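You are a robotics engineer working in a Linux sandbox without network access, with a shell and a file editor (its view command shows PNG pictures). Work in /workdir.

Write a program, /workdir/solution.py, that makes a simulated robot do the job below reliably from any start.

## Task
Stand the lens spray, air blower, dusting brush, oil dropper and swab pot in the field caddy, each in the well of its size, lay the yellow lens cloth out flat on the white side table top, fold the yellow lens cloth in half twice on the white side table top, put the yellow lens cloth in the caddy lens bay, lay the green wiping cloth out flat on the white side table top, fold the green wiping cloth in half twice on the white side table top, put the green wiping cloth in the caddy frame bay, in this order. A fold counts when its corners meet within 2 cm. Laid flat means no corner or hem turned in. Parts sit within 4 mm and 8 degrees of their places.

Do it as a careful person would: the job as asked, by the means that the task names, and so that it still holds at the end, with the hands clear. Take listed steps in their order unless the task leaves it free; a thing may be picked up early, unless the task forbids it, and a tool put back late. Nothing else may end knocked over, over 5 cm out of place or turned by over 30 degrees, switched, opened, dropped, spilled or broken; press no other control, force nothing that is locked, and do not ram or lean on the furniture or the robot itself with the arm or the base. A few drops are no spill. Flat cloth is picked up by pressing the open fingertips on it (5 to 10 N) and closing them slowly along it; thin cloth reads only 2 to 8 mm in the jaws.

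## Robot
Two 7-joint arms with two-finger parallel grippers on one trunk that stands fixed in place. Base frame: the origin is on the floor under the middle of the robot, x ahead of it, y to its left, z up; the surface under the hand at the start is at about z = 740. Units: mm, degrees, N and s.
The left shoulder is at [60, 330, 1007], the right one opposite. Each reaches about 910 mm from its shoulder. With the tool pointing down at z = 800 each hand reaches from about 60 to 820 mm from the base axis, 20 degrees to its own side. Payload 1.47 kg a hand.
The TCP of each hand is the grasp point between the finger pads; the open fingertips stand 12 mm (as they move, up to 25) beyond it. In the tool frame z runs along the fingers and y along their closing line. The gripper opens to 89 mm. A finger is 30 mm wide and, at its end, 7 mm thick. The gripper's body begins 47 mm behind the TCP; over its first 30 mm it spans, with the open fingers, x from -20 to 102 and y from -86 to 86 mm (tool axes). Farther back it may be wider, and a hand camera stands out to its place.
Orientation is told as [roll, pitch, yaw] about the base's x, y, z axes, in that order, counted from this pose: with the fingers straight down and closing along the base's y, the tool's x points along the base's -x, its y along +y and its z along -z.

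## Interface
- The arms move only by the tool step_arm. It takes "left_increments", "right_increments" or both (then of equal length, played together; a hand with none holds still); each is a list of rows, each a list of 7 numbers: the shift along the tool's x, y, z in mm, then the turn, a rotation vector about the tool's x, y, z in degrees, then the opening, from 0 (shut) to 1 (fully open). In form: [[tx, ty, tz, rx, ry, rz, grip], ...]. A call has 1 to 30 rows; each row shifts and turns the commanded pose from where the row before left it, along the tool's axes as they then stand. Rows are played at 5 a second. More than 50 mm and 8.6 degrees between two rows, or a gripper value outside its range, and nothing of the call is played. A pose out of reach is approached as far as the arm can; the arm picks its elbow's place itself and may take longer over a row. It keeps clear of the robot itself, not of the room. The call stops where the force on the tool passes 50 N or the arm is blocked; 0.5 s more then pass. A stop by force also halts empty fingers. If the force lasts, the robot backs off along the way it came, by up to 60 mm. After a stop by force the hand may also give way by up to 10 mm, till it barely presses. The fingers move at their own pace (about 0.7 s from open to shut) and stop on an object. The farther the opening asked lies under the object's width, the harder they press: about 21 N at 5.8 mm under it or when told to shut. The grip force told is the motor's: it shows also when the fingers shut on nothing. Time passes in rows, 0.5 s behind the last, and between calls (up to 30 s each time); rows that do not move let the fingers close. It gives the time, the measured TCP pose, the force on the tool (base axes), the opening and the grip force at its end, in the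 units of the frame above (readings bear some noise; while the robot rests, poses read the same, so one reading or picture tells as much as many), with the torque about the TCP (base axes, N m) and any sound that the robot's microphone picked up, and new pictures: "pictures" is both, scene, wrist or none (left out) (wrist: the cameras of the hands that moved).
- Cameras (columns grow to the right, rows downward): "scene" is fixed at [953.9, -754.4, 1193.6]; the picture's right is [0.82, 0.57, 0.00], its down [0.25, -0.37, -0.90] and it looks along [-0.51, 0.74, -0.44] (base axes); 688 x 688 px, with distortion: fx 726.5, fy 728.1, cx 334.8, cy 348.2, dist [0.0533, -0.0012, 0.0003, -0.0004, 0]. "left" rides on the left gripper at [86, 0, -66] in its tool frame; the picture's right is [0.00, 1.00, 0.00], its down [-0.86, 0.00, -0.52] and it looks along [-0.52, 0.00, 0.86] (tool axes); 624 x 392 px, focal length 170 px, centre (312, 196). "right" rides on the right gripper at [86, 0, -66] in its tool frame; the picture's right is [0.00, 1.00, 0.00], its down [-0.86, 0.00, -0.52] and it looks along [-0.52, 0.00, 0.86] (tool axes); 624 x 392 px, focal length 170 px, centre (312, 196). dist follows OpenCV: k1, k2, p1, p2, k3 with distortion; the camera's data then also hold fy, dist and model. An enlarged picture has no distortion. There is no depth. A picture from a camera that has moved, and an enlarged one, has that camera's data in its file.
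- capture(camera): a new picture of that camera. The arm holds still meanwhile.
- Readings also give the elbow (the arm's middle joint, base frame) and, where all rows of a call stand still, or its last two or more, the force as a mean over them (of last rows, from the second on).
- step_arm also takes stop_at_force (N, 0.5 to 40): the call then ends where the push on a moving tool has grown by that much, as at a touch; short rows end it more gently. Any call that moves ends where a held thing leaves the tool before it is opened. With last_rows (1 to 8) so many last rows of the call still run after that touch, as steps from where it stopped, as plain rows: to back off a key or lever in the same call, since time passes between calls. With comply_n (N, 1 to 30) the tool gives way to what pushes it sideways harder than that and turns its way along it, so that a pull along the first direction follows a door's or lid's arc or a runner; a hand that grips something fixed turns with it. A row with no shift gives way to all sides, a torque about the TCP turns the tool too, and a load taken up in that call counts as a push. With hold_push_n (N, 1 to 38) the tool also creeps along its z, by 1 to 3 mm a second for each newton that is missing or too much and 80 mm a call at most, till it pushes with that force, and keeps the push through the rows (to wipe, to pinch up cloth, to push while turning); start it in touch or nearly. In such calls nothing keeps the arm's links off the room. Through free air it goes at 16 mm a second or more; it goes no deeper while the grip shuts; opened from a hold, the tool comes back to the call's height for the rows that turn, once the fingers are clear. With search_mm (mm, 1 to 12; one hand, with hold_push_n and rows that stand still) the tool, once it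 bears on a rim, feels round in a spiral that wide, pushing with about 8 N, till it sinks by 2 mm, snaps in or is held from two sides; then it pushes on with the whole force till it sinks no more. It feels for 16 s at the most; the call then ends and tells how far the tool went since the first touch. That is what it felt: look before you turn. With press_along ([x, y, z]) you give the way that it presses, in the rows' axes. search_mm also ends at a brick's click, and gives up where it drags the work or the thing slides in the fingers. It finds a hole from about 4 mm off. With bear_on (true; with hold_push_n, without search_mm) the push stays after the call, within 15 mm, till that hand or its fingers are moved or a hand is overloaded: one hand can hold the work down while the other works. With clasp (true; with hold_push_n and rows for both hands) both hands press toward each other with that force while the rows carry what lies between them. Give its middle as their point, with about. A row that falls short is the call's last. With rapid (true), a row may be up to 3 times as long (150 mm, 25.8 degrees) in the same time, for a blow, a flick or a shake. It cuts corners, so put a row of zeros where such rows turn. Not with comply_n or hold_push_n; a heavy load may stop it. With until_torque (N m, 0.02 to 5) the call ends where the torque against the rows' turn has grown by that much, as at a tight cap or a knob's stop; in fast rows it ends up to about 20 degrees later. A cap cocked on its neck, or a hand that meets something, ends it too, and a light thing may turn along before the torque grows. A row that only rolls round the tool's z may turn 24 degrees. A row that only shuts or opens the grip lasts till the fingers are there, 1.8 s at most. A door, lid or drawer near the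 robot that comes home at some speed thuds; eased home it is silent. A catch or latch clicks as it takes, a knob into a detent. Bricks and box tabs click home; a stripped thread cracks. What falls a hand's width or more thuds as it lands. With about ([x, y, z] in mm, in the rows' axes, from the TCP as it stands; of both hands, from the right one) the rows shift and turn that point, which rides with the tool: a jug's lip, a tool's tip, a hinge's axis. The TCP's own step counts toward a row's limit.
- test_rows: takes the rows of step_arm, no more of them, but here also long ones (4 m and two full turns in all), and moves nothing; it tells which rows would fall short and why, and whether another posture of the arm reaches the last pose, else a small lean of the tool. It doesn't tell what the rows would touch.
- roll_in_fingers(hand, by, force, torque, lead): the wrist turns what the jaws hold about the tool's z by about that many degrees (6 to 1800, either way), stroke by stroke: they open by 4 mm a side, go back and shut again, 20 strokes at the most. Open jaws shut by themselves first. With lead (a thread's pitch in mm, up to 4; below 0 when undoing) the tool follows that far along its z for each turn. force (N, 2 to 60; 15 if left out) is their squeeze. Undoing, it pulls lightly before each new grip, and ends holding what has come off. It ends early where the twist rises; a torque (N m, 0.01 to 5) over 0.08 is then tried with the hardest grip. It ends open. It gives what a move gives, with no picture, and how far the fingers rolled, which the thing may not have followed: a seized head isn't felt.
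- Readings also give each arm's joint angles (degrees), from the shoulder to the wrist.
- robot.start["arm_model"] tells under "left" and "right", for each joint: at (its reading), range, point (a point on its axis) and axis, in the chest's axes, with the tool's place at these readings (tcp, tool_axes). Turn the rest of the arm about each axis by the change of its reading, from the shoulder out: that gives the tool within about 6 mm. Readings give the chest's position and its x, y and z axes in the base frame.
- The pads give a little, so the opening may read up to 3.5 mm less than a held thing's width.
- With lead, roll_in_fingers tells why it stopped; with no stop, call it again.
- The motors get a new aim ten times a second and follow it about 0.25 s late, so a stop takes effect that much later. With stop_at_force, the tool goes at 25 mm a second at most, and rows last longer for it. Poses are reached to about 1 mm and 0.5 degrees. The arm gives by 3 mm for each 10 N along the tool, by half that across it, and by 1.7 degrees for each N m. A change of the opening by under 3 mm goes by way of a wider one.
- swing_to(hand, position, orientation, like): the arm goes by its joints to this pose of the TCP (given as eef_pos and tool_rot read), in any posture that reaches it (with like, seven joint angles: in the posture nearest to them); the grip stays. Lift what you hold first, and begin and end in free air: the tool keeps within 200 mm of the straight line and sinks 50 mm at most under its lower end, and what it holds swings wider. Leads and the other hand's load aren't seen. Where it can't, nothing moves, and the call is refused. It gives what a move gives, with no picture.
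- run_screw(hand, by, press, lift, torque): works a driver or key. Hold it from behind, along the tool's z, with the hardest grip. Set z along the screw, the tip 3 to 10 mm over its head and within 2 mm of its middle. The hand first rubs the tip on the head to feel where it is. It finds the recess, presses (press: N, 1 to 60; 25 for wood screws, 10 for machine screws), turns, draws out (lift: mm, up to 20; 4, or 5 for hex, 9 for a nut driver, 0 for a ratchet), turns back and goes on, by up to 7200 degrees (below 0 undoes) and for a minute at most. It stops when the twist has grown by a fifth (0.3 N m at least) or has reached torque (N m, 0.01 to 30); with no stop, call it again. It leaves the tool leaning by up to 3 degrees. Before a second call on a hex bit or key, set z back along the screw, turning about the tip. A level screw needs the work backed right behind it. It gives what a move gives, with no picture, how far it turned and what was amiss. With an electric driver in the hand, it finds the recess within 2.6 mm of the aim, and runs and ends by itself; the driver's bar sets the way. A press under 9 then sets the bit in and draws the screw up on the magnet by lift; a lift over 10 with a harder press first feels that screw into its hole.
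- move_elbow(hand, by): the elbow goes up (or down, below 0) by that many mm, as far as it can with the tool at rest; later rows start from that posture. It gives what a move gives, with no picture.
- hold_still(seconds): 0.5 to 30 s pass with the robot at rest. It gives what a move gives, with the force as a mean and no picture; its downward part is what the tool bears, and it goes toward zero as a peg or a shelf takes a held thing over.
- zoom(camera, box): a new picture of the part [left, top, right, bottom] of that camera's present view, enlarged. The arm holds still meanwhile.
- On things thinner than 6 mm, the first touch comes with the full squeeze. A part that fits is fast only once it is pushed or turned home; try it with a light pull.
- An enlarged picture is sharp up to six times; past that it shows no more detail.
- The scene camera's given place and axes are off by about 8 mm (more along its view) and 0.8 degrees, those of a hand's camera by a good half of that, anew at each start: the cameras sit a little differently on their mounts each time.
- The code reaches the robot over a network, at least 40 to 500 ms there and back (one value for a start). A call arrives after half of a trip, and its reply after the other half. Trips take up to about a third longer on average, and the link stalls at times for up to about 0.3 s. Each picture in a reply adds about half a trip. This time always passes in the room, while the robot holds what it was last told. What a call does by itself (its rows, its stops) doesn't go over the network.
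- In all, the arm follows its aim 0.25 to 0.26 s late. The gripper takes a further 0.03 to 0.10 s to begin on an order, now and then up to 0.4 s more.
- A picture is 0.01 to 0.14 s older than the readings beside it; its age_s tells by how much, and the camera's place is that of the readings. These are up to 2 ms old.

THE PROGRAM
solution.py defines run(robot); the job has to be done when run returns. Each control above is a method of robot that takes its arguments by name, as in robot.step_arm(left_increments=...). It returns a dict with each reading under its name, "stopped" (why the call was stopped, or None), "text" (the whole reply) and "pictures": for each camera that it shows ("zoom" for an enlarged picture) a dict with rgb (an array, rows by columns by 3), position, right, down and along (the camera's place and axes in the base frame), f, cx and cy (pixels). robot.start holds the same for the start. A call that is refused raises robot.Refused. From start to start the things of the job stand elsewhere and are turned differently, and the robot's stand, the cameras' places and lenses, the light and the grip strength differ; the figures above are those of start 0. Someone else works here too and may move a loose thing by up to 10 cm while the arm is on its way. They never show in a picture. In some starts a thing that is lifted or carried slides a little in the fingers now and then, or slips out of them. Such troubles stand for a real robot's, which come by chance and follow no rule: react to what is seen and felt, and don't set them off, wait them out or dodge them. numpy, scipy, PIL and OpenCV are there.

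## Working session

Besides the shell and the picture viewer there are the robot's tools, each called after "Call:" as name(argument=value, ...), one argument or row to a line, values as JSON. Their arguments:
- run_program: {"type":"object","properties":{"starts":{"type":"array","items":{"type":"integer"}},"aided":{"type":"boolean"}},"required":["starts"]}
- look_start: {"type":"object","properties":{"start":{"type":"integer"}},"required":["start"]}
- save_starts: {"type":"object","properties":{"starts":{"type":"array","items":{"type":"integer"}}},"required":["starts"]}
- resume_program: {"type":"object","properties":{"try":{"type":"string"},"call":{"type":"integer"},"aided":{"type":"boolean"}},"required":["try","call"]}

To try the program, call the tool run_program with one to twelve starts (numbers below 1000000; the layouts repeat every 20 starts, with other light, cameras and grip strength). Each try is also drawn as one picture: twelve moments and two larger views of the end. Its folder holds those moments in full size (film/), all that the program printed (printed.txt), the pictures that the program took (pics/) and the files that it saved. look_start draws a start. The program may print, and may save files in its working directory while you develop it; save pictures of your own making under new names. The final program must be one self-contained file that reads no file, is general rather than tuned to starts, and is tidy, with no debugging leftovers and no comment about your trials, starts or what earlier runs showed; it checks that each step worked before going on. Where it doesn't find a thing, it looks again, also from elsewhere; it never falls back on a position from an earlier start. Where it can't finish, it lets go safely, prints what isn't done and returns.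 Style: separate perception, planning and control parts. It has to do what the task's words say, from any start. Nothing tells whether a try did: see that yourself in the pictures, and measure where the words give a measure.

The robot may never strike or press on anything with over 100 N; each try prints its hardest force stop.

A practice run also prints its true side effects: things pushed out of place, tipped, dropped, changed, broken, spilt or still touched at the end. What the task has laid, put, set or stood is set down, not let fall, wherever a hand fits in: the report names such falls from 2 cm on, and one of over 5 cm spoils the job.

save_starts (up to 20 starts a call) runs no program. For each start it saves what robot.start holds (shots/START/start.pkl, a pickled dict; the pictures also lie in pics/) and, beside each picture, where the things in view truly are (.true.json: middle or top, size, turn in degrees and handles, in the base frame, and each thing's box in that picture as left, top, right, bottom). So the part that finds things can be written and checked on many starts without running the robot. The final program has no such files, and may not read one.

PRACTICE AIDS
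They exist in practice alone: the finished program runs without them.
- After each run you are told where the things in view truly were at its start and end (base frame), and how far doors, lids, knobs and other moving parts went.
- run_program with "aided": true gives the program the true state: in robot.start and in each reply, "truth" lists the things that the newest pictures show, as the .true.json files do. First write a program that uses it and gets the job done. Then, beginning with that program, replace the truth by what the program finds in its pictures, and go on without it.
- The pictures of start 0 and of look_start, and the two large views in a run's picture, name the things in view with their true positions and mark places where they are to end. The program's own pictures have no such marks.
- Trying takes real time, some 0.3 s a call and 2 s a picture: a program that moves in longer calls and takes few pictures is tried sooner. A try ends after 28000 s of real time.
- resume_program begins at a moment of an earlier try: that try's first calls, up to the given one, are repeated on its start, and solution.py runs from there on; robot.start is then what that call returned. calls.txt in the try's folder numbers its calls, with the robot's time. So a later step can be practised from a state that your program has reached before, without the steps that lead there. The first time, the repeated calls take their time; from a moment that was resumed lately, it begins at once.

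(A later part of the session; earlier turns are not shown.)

View /tmp/m304.png

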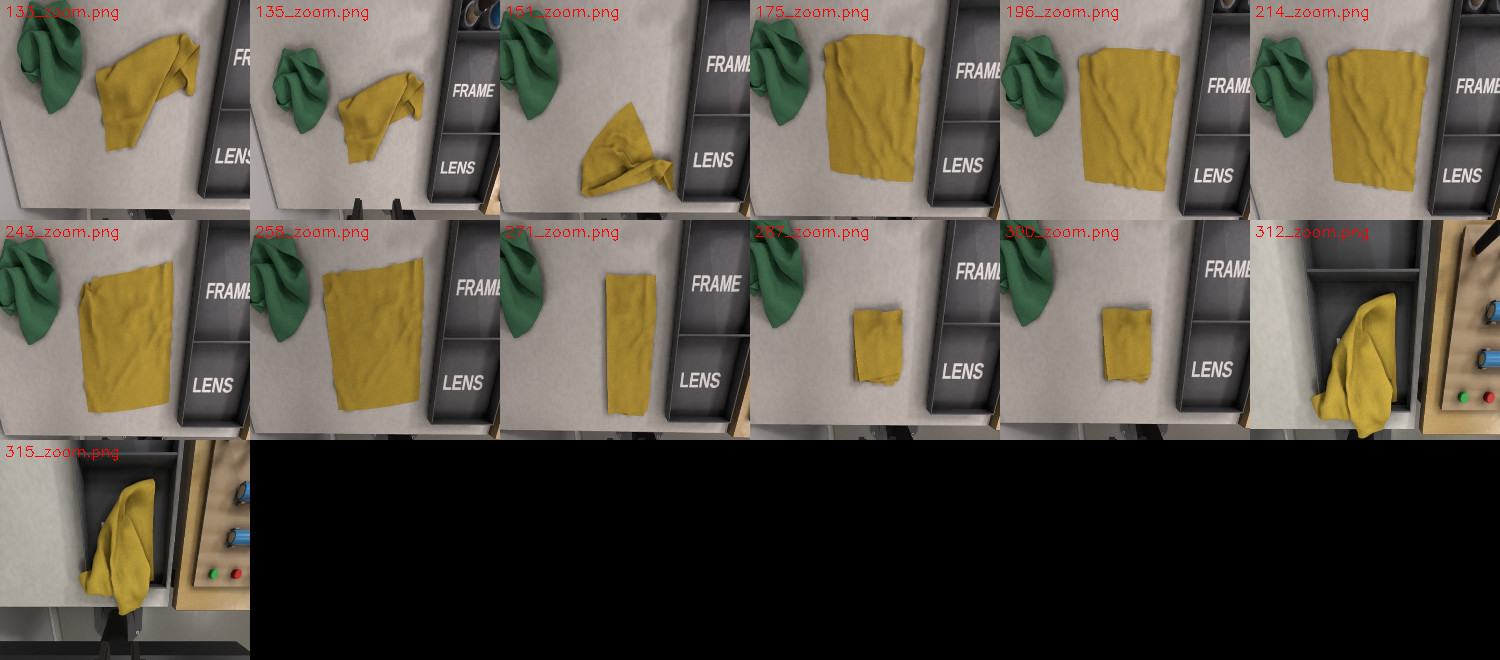

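```bash
cd /workdir && cat > /tmp/m2.py <<'E'
import glob,re,numpy as np,cv2
T=[]
for n,lo,hi in ((304,86,106),(305,58,122),(308,86,104)):
    fs=sorted(glob.glob(f'runs/085_start{n}/pics/*.png'),key=lambda f:int(re.findall(r'/(\d+)_',f)[-1]))
    for f in fs:
        k=int(re.findall(r'/(\d+)_',f)[-1])
        if lo<=k<=hi and '_left' not in f:
            t=cv2.resize(cv2.imread(f),(300,200)); cv2.putText(t,f'{n} '+f.split('/')[-1][:-4],(4,16),0,.5,(0,0,255),1); T.append(t)
print(len(T)); T+=[T[0]*0]*(-len(T)%6); cv2.imwrite('/tmp/m2.png',np.vstack([np.hstack(T[i:i+6]) for i in range(0,len(T),6)]))
E
python3 /tmp/m2.py
```

```text
28
```

View /tmp/m2.png

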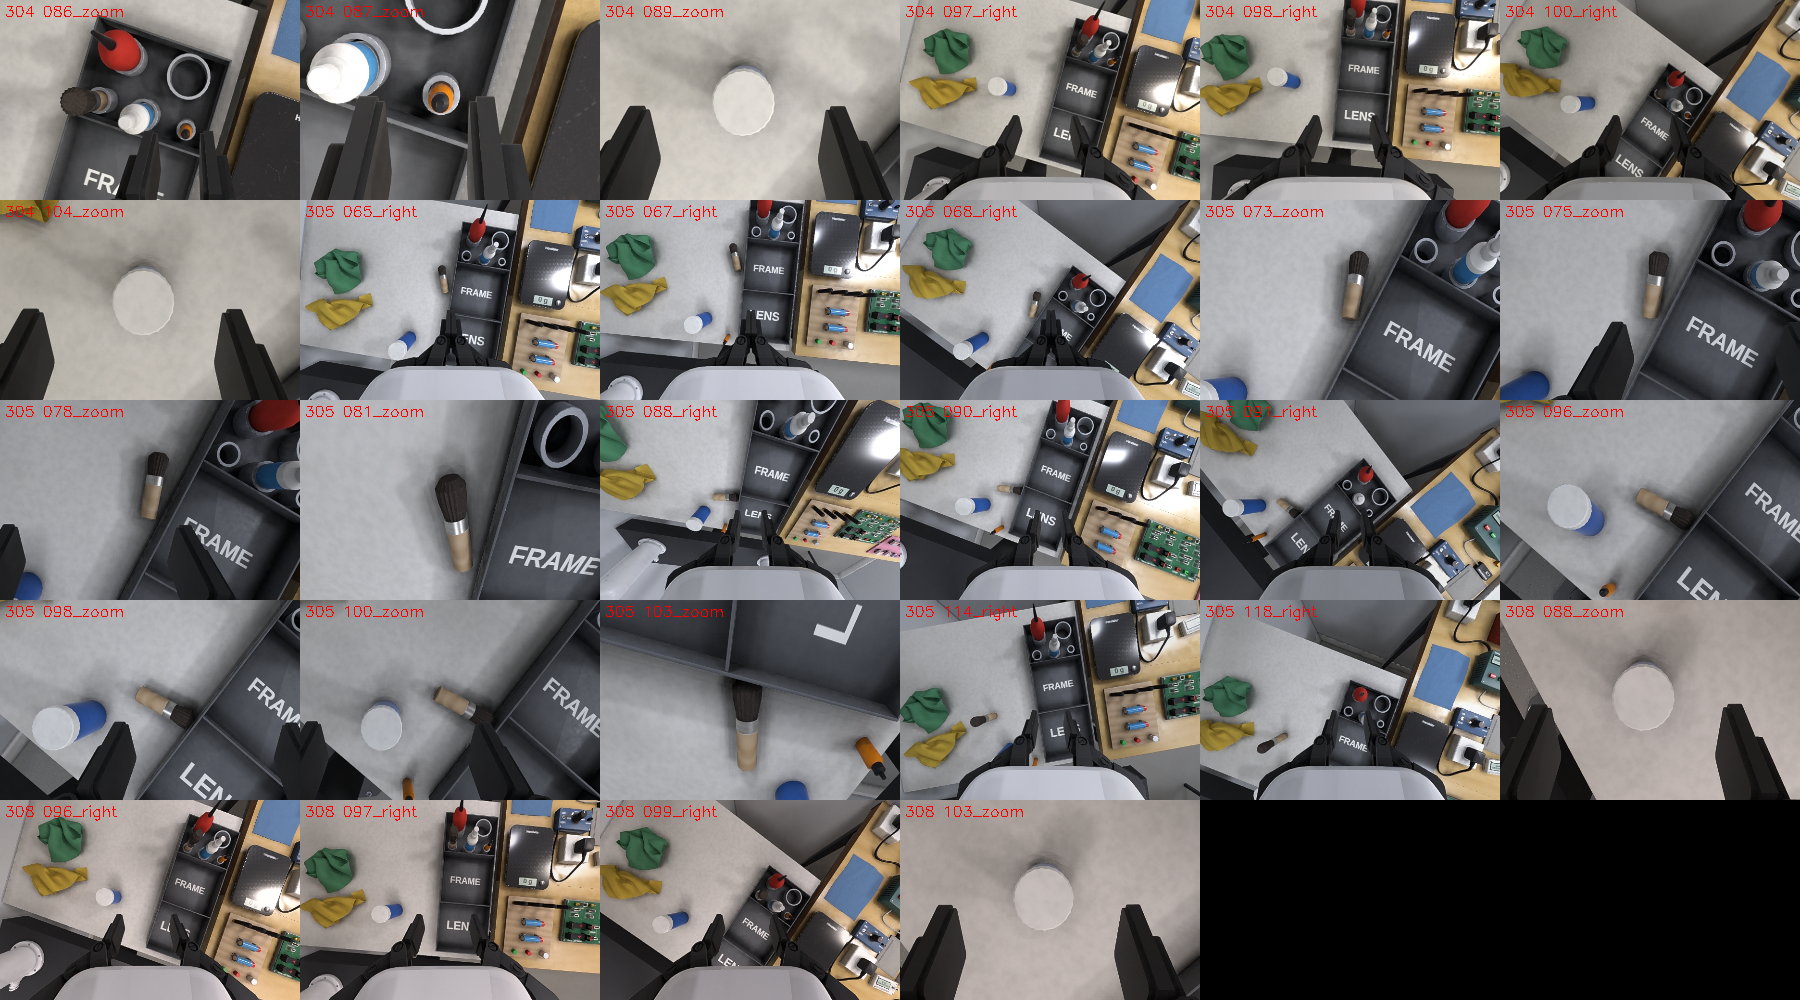

